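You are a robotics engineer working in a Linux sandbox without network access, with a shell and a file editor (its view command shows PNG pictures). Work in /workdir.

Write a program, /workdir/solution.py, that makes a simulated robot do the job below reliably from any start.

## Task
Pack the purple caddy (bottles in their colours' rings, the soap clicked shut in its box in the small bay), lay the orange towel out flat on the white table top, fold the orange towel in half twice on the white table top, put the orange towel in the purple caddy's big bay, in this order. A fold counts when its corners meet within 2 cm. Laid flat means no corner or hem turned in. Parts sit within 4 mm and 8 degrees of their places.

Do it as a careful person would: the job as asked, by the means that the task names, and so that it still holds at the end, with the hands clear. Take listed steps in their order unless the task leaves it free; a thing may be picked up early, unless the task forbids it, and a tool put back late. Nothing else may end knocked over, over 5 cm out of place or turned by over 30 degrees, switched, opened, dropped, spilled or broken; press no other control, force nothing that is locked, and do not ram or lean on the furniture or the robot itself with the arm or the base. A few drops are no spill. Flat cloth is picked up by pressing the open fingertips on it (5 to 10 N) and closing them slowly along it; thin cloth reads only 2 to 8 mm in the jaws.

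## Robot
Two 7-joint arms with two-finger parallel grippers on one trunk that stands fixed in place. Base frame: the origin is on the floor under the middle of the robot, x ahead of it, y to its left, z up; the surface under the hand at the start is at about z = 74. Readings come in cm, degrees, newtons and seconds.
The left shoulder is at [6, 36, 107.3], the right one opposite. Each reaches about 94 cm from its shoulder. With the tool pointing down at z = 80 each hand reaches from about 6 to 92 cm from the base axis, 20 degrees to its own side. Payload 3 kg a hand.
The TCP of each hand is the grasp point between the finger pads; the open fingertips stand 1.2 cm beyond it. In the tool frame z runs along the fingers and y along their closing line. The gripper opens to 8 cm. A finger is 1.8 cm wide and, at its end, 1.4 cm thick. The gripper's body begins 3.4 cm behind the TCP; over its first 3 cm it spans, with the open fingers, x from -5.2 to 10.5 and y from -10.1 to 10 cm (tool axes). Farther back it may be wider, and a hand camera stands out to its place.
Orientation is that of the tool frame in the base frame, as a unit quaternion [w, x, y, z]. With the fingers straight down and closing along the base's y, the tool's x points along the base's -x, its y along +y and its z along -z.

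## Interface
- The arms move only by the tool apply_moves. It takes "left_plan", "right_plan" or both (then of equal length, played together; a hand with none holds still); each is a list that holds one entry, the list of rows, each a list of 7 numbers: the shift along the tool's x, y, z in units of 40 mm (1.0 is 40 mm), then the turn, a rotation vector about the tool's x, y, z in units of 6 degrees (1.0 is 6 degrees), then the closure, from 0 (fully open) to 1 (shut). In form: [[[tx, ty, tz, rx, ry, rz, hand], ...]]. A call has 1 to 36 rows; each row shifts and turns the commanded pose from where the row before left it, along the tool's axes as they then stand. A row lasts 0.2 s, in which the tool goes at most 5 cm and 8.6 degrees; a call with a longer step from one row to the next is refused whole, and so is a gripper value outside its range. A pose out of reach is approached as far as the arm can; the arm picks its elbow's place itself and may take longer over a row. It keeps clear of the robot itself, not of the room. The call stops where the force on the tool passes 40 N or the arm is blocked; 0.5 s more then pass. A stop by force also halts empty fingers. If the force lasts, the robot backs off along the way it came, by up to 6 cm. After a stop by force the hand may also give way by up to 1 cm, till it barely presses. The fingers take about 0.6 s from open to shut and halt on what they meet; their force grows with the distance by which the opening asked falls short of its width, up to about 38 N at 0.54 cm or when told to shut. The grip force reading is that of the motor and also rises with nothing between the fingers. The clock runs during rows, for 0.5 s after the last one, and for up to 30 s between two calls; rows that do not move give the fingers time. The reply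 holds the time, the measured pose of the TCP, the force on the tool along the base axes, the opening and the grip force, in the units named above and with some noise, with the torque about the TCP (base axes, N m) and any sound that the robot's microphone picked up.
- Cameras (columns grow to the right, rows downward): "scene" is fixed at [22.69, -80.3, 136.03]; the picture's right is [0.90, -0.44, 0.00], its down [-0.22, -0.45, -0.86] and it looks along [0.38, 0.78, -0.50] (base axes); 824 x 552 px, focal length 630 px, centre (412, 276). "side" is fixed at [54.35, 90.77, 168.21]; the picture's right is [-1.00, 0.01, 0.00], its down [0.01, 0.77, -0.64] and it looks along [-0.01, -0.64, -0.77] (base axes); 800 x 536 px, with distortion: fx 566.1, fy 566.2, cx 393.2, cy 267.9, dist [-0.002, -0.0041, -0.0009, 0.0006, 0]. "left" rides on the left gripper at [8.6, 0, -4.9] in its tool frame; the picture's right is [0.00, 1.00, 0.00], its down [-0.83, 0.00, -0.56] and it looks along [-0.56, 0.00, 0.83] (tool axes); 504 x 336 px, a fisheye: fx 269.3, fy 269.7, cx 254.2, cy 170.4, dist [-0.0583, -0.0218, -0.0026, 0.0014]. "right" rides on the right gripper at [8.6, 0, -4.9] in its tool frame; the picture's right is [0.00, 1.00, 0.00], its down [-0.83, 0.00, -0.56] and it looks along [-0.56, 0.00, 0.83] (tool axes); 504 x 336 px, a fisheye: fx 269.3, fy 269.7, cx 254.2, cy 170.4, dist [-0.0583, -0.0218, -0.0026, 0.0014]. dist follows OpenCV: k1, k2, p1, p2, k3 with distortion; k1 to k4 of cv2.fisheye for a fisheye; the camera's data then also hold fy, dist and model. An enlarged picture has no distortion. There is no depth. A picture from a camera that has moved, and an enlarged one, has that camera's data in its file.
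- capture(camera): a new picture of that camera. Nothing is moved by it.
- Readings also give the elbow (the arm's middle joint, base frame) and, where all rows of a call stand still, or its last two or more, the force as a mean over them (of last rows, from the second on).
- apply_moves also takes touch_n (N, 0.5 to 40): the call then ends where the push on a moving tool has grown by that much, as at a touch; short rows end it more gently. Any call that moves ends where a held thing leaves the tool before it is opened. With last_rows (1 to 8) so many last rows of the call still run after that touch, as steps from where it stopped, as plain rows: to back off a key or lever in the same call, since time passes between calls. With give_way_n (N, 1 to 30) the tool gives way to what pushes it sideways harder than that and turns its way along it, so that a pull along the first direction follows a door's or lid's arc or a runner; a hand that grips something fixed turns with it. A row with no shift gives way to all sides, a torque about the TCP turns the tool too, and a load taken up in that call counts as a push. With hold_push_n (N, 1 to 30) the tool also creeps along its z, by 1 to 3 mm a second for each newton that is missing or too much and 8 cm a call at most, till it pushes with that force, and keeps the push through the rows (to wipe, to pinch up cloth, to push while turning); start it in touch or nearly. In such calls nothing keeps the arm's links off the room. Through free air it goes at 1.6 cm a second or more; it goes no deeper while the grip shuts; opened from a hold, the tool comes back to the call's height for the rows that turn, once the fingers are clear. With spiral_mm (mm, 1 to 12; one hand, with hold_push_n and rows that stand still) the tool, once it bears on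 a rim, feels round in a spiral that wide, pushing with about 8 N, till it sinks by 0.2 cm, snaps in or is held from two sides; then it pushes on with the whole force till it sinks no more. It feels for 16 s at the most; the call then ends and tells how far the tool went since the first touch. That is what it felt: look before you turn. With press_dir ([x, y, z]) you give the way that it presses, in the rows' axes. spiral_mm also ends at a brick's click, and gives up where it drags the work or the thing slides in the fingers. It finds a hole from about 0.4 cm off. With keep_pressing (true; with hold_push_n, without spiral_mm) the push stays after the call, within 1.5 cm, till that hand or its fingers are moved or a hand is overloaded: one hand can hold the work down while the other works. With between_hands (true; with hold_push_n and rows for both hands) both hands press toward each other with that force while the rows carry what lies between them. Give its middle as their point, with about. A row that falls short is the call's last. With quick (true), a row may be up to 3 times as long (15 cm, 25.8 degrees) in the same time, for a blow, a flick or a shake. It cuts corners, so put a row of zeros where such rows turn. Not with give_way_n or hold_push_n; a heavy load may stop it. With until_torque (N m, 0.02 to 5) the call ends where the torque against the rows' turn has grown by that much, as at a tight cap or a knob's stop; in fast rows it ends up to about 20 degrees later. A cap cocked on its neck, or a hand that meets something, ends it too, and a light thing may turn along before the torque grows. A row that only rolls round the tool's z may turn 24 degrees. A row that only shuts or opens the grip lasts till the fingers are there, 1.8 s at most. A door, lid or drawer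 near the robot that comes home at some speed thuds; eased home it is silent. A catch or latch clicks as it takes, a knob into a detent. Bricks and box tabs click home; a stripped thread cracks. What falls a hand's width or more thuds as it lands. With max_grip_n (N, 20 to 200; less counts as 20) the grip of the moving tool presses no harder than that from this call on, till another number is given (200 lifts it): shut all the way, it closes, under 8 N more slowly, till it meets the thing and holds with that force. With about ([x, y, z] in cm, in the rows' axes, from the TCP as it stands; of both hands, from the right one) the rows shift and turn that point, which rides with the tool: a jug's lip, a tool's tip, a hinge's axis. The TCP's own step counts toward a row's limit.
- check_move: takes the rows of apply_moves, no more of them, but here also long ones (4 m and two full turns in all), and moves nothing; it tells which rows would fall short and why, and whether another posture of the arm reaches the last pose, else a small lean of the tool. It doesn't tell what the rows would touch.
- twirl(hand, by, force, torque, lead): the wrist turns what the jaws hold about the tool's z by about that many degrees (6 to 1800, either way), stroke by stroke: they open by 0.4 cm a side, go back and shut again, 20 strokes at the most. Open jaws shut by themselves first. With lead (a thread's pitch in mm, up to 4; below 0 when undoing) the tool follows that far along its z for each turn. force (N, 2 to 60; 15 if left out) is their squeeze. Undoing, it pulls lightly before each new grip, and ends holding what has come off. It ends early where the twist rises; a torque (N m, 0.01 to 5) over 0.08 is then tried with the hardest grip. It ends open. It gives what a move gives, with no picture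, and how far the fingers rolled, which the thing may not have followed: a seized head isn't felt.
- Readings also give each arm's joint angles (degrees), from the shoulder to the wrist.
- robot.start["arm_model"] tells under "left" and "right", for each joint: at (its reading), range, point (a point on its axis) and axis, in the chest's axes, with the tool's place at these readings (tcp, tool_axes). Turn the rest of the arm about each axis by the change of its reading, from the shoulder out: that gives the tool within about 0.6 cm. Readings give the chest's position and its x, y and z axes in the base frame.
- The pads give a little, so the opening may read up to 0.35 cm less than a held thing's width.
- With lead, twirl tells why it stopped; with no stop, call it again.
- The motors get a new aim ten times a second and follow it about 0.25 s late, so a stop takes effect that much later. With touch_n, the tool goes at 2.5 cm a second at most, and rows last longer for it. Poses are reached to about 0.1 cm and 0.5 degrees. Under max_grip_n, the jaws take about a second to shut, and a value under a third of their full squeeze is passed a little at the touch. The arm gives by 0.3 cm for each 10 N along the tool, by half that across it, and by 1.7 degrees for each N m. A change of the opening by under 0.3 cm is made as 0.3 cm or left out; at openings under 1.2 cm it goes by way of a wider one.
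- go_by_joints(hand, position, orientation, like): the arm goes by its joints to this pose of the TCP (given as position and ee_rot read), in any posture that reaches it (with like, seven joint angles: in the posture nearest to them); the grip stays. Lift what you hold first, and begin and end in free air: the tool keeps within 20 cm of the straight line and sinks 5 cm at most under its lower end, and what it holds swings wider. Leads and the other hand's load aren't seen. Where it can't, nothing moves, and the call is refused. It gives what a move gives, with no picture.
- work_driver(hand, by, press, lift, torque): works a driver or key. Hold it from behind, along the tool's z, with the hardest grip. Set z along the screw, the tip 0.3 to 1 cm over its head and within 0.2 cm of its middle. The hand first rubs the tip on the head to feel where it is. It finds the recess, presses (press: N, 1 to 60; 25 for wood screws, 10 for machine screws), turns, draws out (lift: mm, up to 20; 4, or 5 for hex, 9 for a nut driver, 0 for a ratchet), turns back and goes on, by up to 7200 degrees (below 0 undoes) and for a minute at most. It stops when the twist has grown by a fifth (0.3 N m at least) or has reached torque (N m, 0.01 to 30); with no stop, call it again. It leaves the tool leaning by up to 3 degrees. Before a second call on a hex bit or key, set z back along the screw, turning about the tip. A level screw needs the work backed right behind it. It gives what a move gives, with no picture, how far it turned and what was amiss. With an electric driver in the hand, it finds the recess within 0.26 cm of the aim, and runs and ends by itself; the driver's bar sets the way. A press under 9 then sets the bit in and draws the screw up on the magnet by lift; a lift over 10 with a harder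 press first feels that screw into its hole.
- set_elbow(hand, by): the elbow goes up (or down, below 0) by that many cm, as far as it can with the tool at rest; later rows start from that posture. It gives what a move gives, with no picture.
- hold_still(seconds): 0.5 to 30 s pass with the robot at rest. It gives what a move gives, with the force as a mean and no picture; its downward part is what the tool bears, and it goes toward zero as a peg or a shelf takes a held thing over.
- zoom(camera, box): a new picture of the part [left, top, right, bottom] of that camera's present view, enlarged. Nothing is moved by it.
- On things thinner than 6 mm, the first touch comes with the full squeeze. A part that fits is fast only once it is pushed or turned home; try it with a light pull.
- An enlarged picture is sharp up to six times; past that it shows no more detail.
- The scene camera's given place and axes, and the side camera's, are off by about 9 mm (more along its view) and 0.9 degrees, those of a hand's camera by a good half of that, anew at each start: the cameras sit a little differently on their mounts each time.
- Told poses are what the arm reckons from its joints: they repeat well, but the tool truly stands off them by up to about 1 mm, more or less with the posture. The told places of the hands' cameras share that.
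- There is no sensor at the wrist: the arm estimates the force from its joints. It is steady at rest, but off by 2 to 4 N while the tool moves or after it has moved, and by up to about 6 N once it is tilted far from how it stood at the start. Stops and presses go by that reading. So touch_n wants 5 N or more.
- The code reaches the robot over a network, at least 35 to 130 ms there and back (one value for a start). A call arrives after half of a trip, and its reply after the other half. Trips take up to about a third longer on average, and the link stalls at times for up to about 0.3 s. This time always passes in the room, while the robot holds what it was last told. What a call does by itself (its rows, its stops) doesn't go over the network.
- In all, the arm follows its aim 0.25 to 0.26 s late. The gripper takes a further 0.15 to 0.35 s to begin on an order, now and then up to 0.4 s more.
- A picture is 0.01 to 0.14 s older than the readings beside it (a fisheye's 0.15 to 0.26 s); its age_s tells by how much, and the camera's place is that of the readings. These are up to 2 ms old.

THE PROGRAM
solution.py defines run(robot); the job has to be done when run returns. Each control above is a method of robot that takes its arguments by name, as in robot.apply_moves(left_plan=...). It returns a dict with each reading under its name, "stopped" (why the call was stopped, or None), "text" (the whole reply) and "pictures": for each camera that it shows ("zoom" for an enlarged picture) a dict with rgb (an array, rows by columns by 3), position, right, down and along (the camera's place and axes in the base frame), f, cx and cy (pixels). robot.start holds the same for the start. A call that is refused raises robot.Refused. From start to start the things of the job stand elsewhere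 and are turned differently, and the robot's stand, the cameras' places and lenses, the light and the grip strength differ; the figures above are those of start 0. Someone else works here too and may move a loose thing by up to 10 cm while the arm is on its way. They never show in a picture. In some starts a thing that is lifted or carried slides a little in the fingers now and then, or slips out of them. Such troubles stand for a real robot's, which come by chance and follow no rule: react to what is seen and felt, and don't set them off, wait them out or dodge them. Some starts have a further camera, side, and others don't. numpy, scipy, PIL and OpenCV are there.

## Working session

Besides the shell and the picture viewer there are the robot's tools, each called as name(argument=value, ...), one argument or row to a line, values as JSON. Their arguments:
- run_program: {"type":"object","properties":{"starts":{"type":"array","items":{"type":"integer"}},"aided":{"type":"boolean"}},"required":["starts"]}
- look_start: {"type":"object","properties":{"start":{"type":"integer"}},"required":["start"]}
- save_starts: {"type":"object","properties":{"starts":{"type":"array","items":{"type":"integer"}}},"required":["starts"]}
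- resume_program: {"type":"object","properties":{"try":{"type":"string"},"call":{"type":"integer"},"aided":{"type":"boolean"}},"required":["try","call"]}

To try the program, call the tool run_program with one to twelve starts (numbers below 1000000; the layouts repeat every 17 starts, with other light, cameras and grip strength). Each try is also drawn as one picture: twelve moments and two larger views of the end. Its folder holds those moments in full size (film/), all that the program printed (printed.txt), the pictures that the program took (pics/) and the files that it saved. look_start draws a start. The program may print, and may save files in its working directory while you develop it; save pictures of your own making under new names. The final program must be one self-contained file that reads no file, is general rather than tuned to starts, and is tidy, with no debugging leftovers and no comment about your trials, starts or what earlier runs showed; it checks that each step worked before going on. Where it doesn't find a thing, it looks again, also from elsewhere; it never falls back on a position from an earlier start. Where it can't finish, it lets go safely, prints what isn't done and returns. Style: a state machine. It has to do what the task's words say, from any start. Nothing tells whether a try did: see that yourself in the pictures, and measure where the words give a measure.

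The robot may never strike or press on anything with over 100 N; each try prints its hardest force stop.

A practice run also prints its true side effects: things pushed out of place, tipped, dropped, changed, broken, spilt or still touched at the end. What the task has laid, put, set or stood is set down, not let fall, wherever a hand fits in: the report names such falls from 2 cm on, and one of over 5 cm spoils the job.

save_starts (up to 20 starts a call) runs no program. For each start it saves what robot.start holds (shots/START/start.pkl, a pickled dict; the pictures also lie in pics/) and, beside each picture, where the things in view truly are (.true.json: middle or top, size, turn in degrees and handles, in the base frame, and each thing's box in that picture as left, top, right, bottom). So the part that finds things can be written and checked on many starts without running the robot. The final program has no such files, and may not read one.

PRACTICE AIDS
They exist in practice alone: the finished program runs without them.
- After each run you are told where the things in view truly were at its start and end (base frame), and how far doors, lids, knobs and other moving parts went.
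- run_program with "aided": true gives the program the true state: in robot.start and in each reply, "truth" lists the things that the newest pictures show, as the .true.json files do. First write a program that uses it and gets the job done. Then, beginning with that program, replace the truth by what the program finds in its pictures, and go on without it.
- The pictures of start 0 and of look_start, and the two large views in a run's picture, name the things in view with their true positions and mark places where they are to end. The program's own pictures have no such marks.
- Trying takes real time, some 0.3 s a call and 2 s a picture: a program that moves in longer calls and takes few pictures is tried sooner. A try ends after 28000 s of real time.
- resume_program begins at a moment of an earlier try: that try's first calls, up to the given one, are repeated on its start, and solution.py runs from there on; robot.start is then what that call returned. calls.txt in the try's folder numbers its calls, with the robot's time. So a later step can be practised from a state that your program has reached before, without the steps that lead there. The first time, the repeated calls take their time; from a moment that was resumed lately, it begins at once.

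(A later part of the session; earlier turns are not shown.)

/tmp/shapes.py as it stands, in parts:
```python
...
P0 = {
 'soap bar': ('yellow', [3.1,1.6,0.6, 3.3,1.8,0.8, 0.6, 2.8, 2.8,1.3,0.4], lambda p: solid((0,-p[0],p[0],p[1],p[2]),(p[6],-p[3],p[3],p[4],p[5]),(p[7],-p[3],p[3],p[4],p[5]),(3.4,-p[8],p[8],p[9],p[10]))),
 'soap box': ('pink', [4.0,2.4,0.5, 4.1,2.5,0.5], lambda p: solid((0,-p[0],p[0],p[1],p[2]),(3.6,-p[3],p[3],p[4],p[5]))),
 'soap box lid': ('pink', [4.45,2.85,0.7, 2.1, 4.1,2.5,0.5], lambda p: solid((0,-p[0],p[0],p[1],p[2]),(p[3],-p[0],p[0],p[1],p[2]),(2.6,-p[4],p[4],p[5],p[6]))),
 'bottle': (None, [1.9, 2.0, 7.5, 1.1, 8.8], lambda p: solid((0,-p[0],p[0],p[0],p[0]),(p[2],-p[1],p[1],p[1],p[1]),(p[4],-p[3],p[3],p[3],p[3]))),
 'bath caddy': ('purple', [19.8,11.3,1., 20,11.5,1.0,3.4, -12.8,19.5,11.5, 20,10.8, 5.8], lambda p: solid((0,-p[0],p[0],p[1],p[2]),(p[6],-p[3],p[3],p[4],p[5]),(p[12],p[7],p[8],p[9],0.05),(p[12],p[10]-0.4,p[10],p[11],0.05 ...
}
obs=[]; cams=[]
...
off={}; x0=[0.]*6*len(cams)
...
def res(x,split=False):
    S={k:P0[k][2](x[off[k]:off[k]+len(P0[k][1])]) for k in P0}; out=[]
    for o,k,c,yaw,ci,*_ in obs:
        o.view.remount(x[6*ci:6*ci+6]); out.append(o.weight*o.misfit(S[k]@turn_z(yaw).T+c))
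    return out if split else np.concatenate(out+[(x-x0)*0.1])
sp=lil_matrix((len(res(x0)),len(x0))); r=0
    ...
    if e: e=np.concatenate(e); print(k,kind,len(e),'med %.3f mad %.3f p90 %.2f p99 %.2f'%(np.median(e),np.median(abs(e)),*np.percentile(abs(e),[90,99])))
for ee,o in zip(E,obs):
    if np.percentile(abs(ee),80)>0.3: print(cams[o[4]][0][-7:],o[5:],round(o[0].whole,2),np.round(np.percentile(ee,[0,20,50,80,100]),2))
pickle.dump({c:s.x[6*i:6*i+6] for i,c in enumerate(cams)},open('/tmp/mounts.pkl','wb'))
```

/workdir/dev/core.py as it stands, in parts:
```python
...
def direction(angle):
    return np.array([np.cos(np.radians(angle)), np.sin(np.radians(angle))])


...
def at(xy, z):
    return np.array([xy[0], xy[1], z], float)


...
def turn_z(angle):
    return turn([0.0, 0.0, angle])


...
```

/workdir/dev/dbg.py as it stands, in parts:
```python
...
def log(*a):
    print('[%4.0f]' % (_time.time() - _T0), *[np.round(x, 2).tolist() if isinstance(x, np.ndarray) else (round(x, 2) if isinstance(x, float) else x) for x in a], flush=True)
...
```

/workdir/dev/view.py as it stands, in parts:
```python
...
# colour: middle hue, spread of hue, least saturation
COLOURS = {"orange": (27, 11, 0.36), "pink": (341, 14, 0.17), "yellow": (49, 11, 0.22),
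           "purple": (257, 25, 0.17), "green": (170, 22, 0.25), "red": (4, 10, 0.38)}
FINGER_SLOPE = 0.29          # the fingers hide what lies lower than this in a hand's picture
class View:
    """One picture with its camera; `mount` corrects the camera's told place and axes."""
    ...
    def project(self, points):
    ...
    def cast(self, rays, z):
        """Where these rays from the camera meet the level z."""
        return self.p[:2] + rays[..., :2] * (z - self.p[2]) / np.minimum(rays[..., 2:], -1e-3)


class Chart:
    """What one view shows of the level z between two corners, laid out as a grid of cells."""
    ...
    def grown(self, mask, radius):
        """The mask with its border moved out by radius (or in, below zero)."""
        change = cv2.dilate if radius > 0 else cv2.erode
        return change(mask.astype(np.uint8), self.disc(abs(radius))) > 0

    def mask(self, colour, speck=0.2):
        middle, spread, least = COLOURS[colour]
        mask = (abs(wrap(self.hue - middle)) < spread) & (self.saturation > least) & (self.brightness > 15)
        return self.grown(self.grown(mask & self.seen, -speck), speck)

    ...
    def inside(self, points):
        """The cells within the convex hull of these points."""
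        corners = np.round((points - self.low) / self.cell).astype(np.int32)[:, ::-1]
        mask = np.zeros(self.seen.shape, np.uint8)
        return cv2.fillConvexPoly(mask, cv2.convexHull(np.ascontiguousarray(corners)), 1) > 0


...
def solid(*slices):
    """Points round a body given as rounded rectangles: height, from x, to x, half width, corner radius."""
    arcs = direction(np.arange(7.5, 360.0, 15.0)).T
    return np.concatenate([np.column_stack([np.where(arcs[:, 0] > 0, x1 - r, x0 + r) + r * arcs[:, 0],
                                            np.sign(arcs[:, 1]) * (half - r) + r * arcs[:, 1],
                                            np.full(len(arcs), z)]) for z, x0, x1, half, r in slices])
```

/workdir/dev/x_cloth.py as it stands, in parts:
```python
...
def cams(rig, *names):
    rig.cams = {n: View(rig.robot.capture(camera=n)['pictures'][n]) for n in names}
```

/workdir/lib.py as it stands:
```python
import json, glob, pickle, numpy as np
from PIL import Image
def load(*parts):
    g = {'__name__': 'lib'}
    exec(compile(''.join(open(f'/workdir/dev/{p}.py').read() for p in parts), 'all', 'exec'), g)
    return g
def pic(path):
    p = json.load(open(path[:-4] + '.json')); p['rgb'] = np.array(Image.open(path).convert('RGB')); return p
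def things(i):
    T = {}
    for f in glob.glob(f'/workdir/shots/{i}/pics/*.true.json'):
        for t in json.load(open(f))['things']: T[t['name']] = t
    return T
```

View /tmp/m.png

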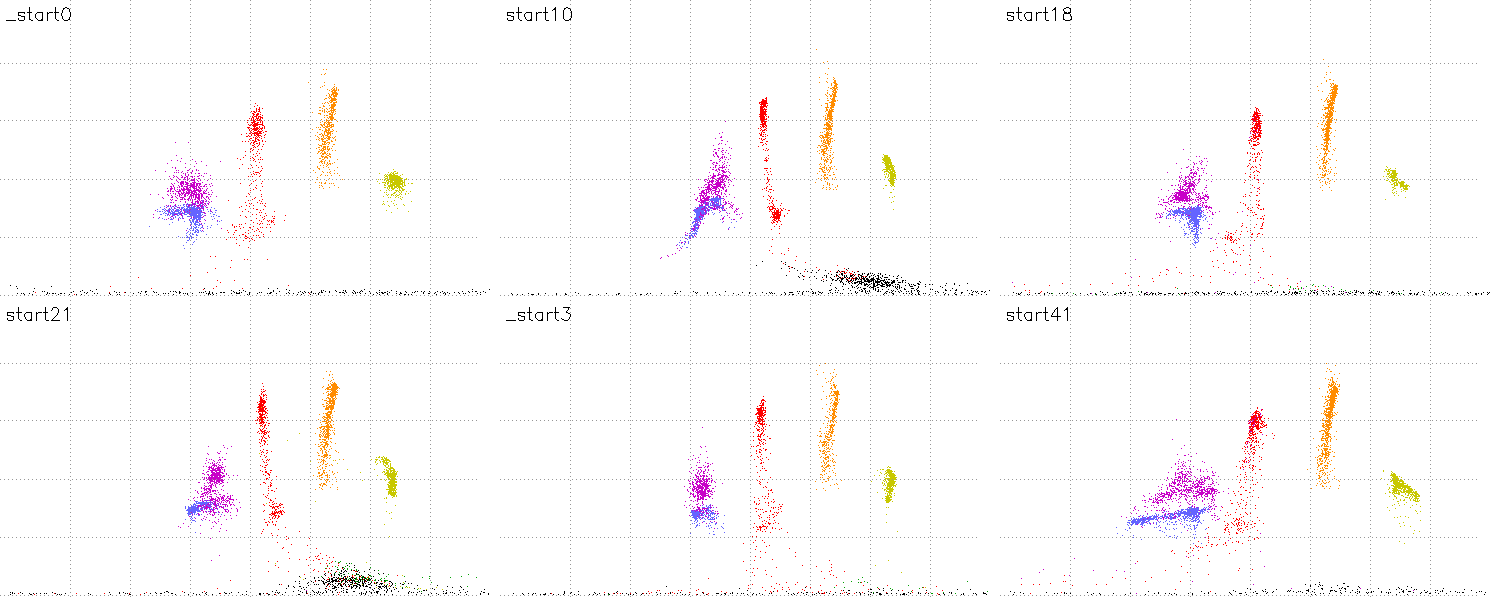

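```bash
cd /workdir; sed -i 's/"pink": (341, 14, 0.17), "yellow": (49, 11, 0.22)/"pink": (333, 23, 0.17), "yellow": (52, 13, 0.22)/; s/"red": (4, 10, 0.38)/"red": (3, 12, 0.38)/' dev/view.py
python - <<'EOF'
s=open('/tmp/shapes.py').read()
s=s.replace("[19.8,11.3,1., 20,11.5,1.0,3.4, -12.8,19.5,11.5, 20,10.8, 5.8]","[19.8,11.3,1., 20,11.5,1.0,3.4, -12.8,19.5,11.5, 20,10.8]").replace("(p[12],p[7]","(5.8,p[7]").replace("(p[12],p[10]","(5.8,p[10]").replace("(x-x0)*0.1]","(x-x0)*0.3]")
s=s.replace("for ee,o in zip(E,obs):\n    if np.percentile(abs(ee),80)>0.3: print(cams[o[4]][0][-7:],o[5:],round(o[0].whole,2),np.round(np.percentile(ee,[0,20,50,80,100]),2))\n","""
tiles=[]
S={k:P0[k][2](s.x[off[k]:off[k]+len(P0[k][1])]) for k in P0}
bad=sorted([(-np.percentile(abs(ee),80),i) for i,(ee,o) in enumerate(zip(E,obs)) if o[0].whole>0.6 and o[6]=='full'])
print('bad',sum(b<-0.3 for b,_ in bad),len(bad))
for _,i in bad[:28]:
    o,k,c,yaw,ci,tag,kind,n=obs[i]; v=o.view; sh=v.cast(S[k]@turn_z(yaw).T+c-v.p,74); r=np.ptp(sh,axis=0).max()/2+2; mid=(sh.max(0)+sh.min(0))/2
    ch=Chart(v,mid-r,mid+r,cell=r/110); im=np.clip((ch.rgb/255)**0.7*255,0,255).astype(np.uint8)[:220,:220].copy()
    m=ch.mask(P0[k][0] or ('red' if 'rinse' in n else 'green')); im[(m&~ch.grown(m,-ch.cell))[:220,:220]]=(255,255,0); m=ch.inside(sh); im[(m&~ch.grown(m,-ch.cell))[:220,:220]]=(0,0,255)
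    im[~ch.seen[:220,:220]]//=2
    cv2.putText(im,cams[ci][0][-4:]+tag[:9],(2,12),0,.45,(255,255,255)); tiles.append(im)
cv2.imwrite('/tmp/m.png',np.vstack([np.hstack(tiles[i:i+7]) for i in range(0,28,7)])[...,::-1])
""")
open('/tmp/shapes.py','w').write(s)
EOF
python /tmp/shapes.py
```

```text
280 12
3_start0 left [ 0.25 -0.01  0.82 -0.55  0.28  0.24]
3_start0 right [-0.32  0.87 -0.96  0.72 -0.12 -0.12]
_start10 left [-0.31  0.25  0.05 -0.27 -0.11 -0.03]
_start10 right [ 0.29  0.8  -0.62  0.45  0.34  0.18]
_start18 left [-0.37  0.08  0.05  0.21  0.09 -0.33]
_start18 right [-0.07  0.25 -1.13  0.34  0.04  0.07]
_start21 left [-0.25 -0.06 -0.3  -0.51 -0.24 -0.44]
_start21 right [0.18 0.73 0.01 0.61 0.35 0.43]
3_start3 left [0.13 0.07 0.63 0.39 0.39 0.28]
3_start3 right [-0.08  0.18  0.59  0.25  0.15 -0.49]
_start41 left [ 0.26 -0.27 -0.19 -0.45  0.26 -0.18]
_start41 right [-0.09  0.39 -0.23 -0.02  0.65 -0.94]
soap bar [2.53, 1.51, 0.63, 3.27, 1.78, 0.86, 0.66, 2.87, 2.9, 1.21, 0.24]
soap box [3.94, 2.32, 0.58, 4.03, 2.46, 0.64]
soap box lid [4.27, 2.79, 0.68, 2.31, 4.12, 2.5, 0.6]
bottle [1.8, 1.97, 7.75, 0.83, 7.44]
bath caddy [19.71, 11.28, 0.72, 19.99, 11.46, 1.32, 3.14, -12.75, 17.06, 11.54, 19.81, 10.37]
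soap bar full 1546 med -0.009 mad 0.039 p90 0.11 p99 0.67
soap bar zoom 307 med 0.024 mad 0.054 p90 0.40 p99 1.03
soap box full 1642 med -0.006 mad 0.056 p90 0.15 p99 2.00
soap box zoom 283 med 0.003 mad 0.076 p90 0.92 p99 3.69
soap box lid full 1534 med -0.010 mad 0.040 p90 0.12 p99 0.78
soap box lid zoom 319 med 0.031 mad 0.065 p90 0.16 p99 1.68
bottle full 3118 med -0.019 mad 0.070 p90 0.52 p99 2.50
bottle zoom 467 med 0.033 mad 0.098 p90 0.67 p99 7.30
bath caddy full 1075 med -0.013 mad 0.043 p90 0.19 p99 9.51
bath caddy zoom 738 med 0.007 mad 0.038 p90 0.16 p99 10.84
bad 34 187
```

View /tmp/m.png

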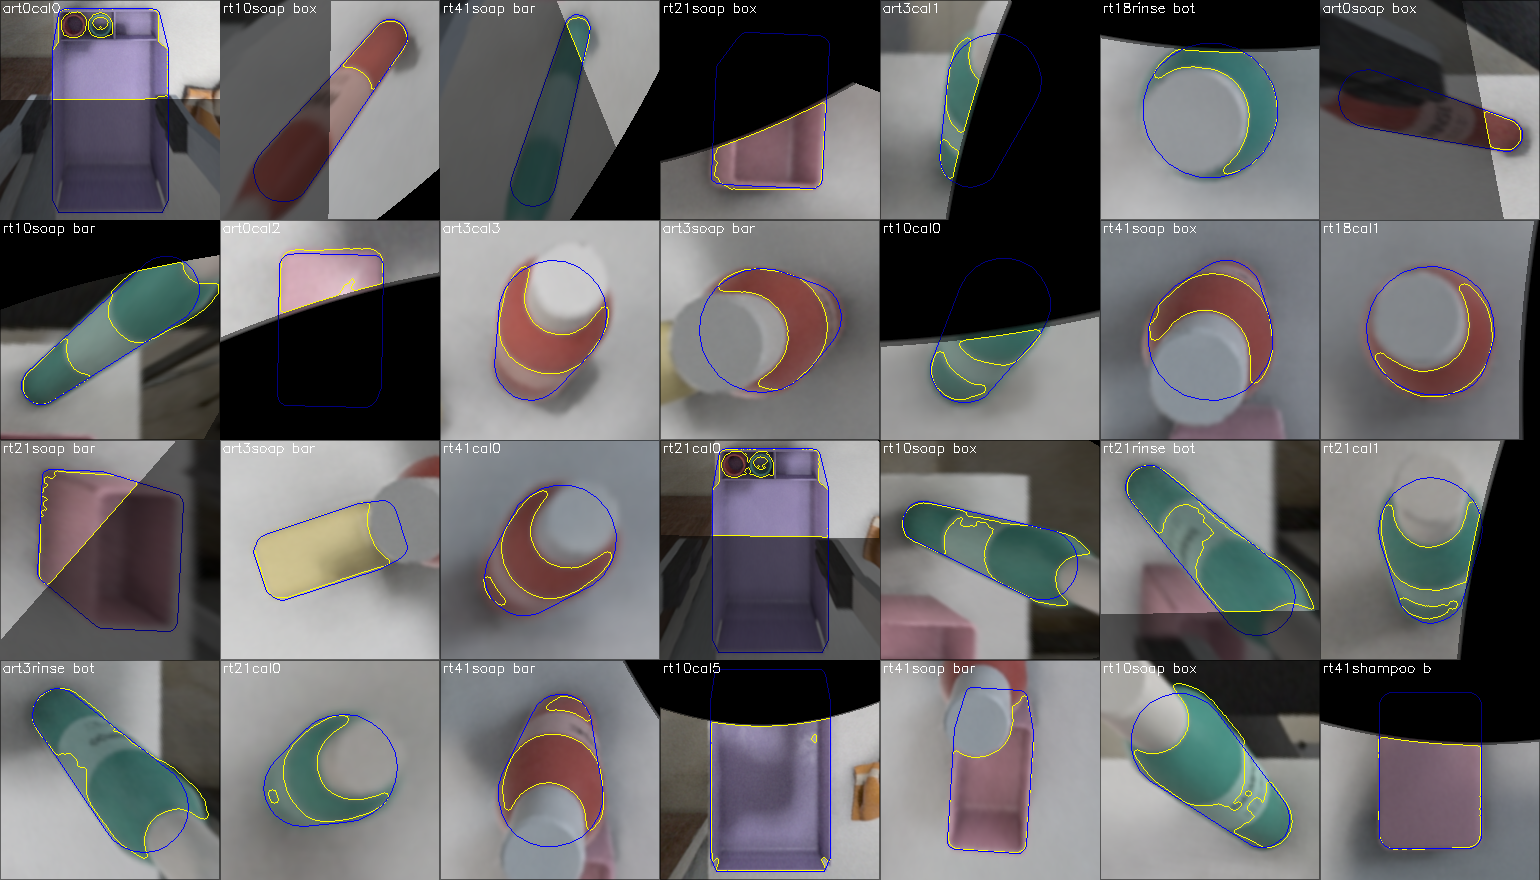

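```bash
cd /workdir; cat > /tmp/ov.py <<'EOF'
import sys; sys.path.insert(0,'/workdir')
from lib import *
g=load('core','view'); globals().update(g)
M=pickle.load(open('/tmp/mounts.pkl','rb')); tiles=[]
for d,tags in (('/workdir/runs/023_start0',('cal0','cal1','cal2')),('/workdir/runs/023_start3',('cal0','cal1','cal4'))):
    rec,T=pickle.load(open(d+'/rec.pkl','rb')); C=at(T['bath caddy']['centre'],74)
    for h,tag,kind,picture,truth in rec:
        if h!='right' or kind!='zoom' or tag not in tags: continue
        v=View(picture,M[(d,h)]); im=cv2.resize(np.clip((v.rgb/255)**0.6*270,0,255).astype(np.uint8),None,fx=1.25,fy=1.25,interpolation=cv2.INTER_CUBIC)
        def line(P,c,closed=False):
            px=(v.project(np.array(P)+C)+0.5)*1.25-0.5; cv2.polylines(im,[np.round(px*16).astype(np.int32)],closed,c,1,cv2.LINE_AA,4)
        line([[-24,20,0],[-24,-13.5,0],[0,-13.5,0]],(255,0,0))
        line(solid((3.14,-20,20,11.46,1.32)),(255,255,0),True); line(solid((0,-19.7,19.7,11.28,.7)),(0,255,255),True)
        line([[17,11.5,5.8],[-12.75,11.5,5.8],[-12.75,11.5,3]],(0,255,0)); line([[17,-11.5,5.8],[-12.75,-11.5,5.8],[-12.75,-11.5,3]],(0,255,0))
        tiles.append(cv2.resize(im,(630,630)))
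cv2.imwrite('/tmp/m.png',np.vstack([np.hstack(tiles[:3]),np.hstack(tiles[3:6])])[...,::-1])
EOF
python /tmp/ov.py
```

```text
(no output)
```

View /tmp/m.png

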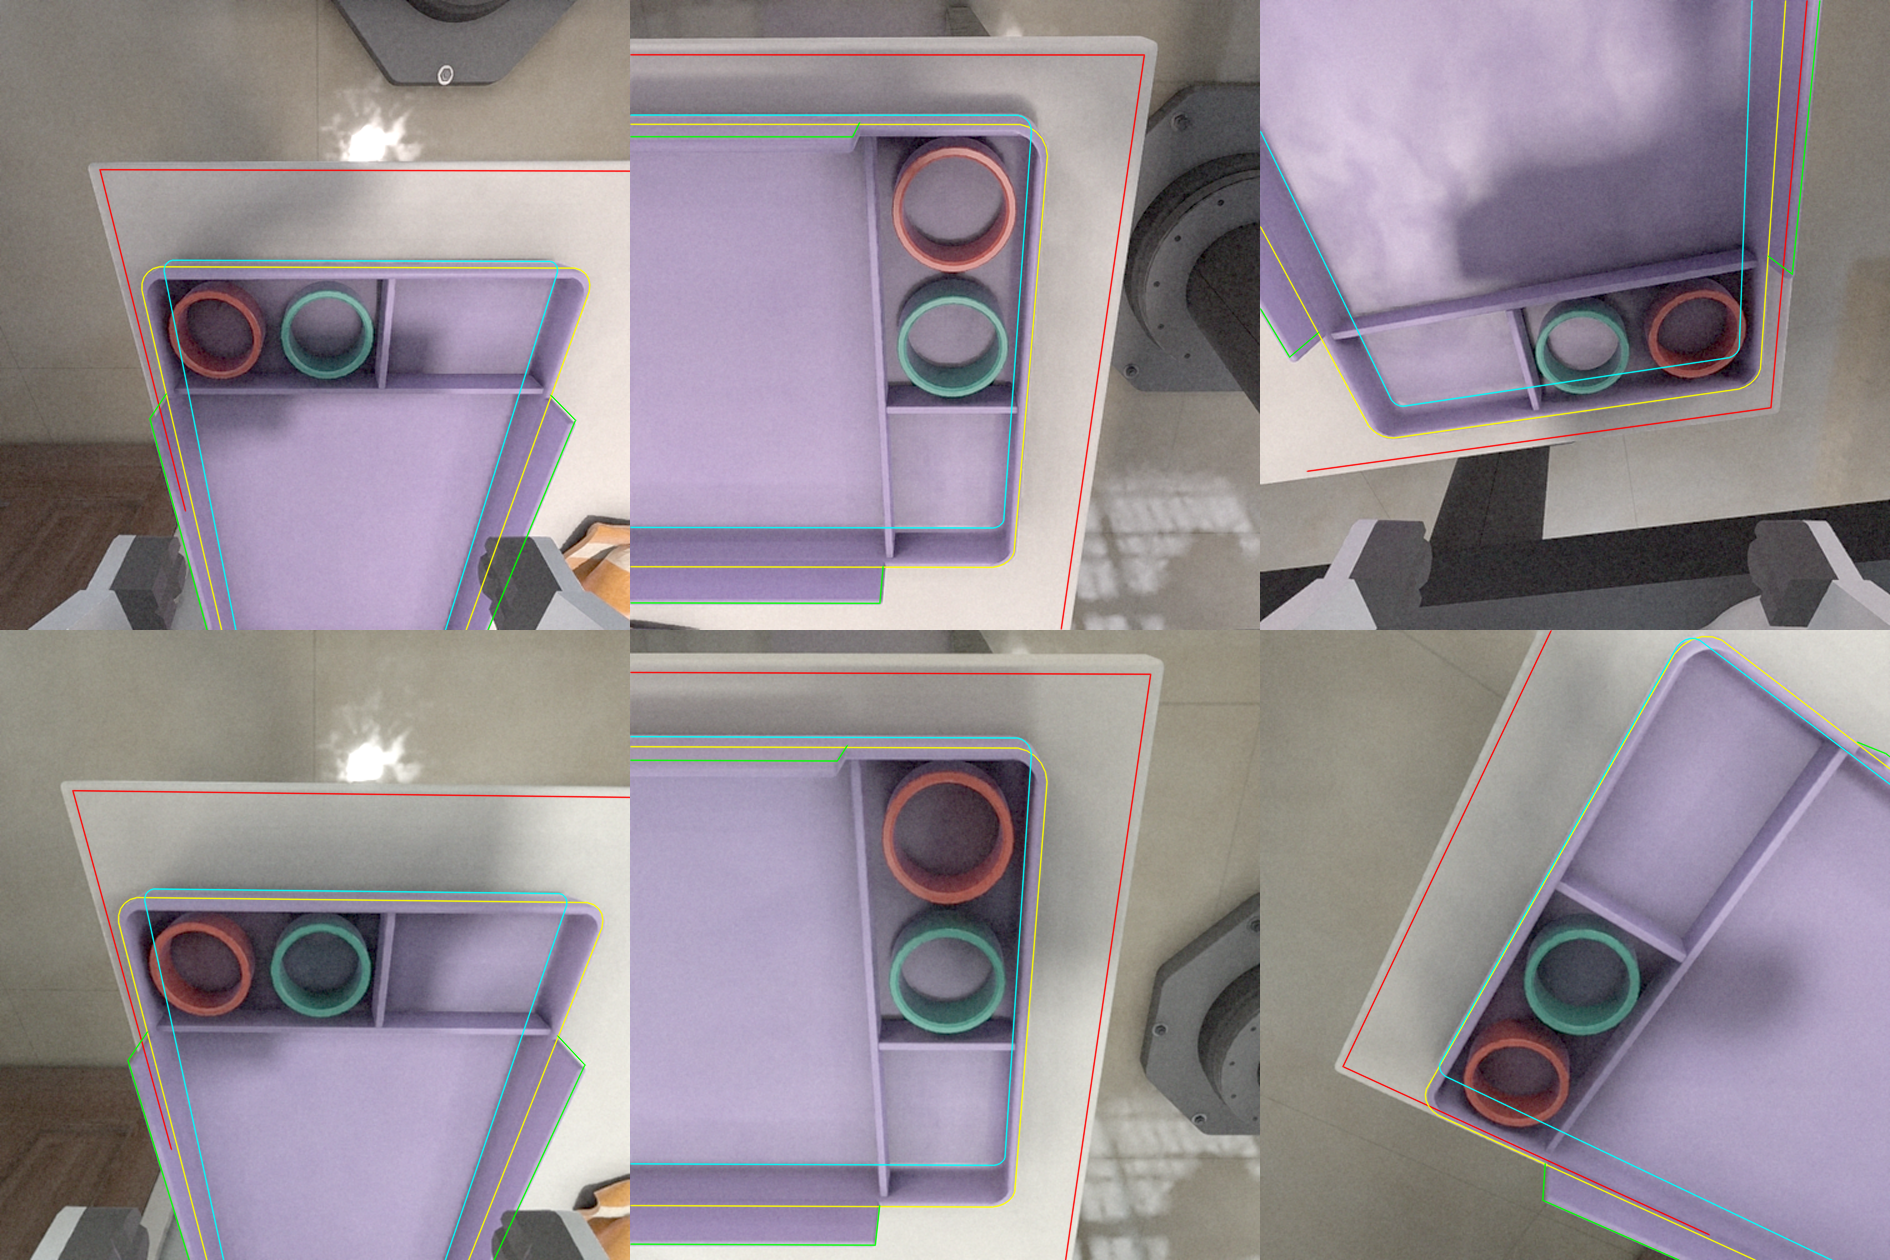

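```bash
cd /workdir; cat > /tmp/ring.py <<'EOF'
import sys; sys.path.insert(0,'/workdir')
from lib import *
import glob
from scipy.optimize import minimize
g=load('core','view'); globals().update(g)
M=pickle.load(open('/tmp/mounts.pkl','rb')); allv=[]
for d in sorted(glob.glob('/workdir/runs/023_*')):
    rec,T=pickle.load(open(d+'/rec.pkl','rb')); C=at(T['bath caddy']['centre'],74); vs=[]
    for h,tag,kind,picture,truth in rec:
        if h=='right' and kind=='full': w=View(picture).white
        if h=='right' and kind=='zoom': vs.append(View(picture,M[(d,h)],w))
    allv+=[(v,C) for v in vs]
    ang=direction(np.arange(0,360,5.)).T
    out=[]
    for name,y0,vec in (('green',-2.1,[-1,1,0]),('red',-8.1,[1,-1,0])):
        ims=[cv2.GaussianBlur((v.rgb/v.white@np.array(vec)).astype(np.float32),(0,0),2.5) for v in vs]
        def f(x):
            P=np.c_[x[:2]+x[3]*ang,np.full(72,x[2])]+C
            return -sum(np.log(5+np.maximum(0,ndimage.map_coordinates(im,v.project(P).T[::-1],order=1))).mean() for v,im in zip(vs,ims))
        r=min((minimize(f,[-16.4,y0,z,2.4],method='Nelder-Mead',options=dict(xatol=.003,fatol=1e-5,initial_simplex=np.array([-16.4,y0,z,2.4])+np.vstack([np.zeros(4),np.eye(4)*.15]))) for z in (2.5,3.2)),key=lambda r:r.fun)
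        out.append((name,np.round(r.x,2).tolist()))
    print(d[-8:],out)
tiles=[]
for z in (3.1,2.6,0.5):
    acc=0;n=0
    for v,C in allv:
        ch=Chart(v,C[:2]+[-21,-12.5],C[:2]+[-10.99,12.51],74+z,0.02); acc=acc+(ch.rgb/ch.brightness[ch.seen].mean()*ch.seen[...,None])[:500,:1250]; n=n+ch.seen[:500,:1250]
    im=np.clip(acc/np.maximum(n,1)[...,None]*170,0,255).astype(np.uint8).copy()
    for x in range(-21,-10): im[min(499,(x+21)*50),::5]=(255,255,0); cv2.putText(im,str(x),(2,(x+21)*50+4),0,.4,(0,0,0))
    for y in range(-12,13): im[::5,int((y+12.5)*50)]=(255,255,0); cv2.putText(im,str(y),(int((y+12.5)*50)-6,12),0,.4,(0,0,0))
    tiles.append(im)
cv2.imwrite('/tmp/m.png',np.vstack(tiles[:2])[...,::-1])
EOF
python /tmp/ring.py
```

```text
3_start0 [('green', [-16.37, -1.93, 2.89, 2.3]), ('red', [-16.34, -8.07, 2.89, 2.29])]
_start10 [('green', [-16.39, -1.8, 2.97, 2.29]), ('red', [-16.35, -7.93, 2.99, 2.3])]
_start18 [('green', [-16.39, -1.82, 2.75, 2.31]), ('red', [-16.4, -7.99, 2.77, 2.3])]
_start21 [('green', [-16.34, -1.89, 2.8, 2.31]), ('red', [-16.34, -8.06, 2.79, 2.31])]
3_start3 [('green', [-16.35, -1.87, 2.8, 2.31]), ('red', [-16.35, -8.03, 2.78, 2.31])]
_start41 [('green', [-16.45, -1.88, 2.82, 2.29]), ('red', [-16.42, -7.99, 2.83, 2.28])]
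```

View /tmp/m.png

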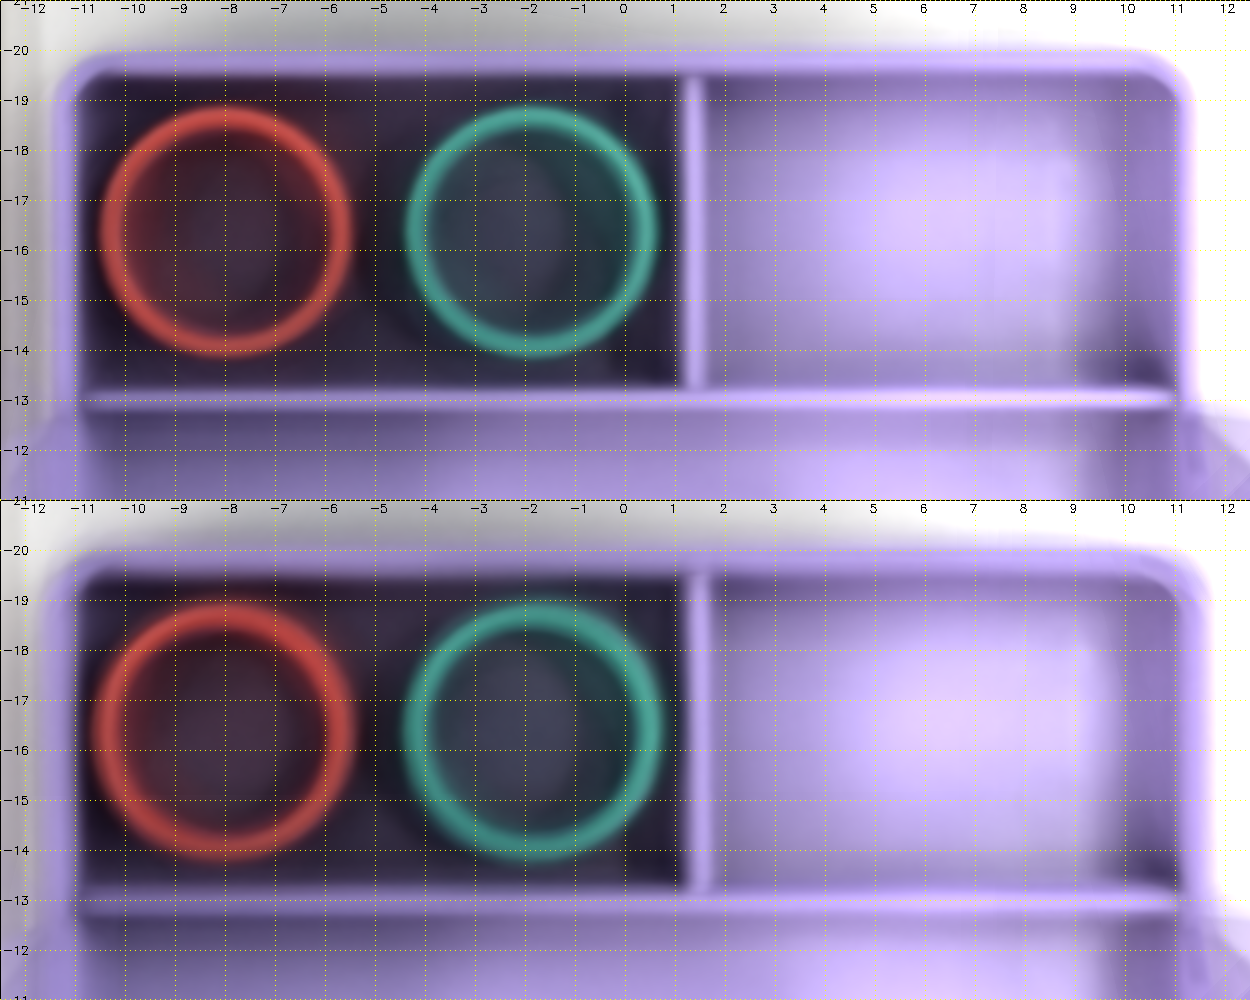

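```bash
cd /workdir && ls && ls dev runs && wc -l dev/*.py
```

```text
dev
lib.py
mont.py
pics
runs
shots
solution.py
start0
summ.py
dev:
base0.py
core.py
dbg.py
view.py
view_old.py
x_cloth.py
x_pack.py

runs:
002_start0
003_start0
004_start0
004_start1
005_start0
006_start0
007_start0
008_start0
009_start0
010_start0
011_start0
012_start0
013_start0
014_start0
015_start0
016_start10
017_start0
018_start0
019_start0
020_start0
021_start0
022_start0
023_start0
023_start10
023_start18
023_start21
023_start3
023_start41
   53 dev/base0.py
  262 dev/core.py
   11 dev/dbg.py
  139 dev/view.py
  111 dev/view_old.py
  100 dev/x_cloth.py
   60 dev/x_pack.py
  736 total
```

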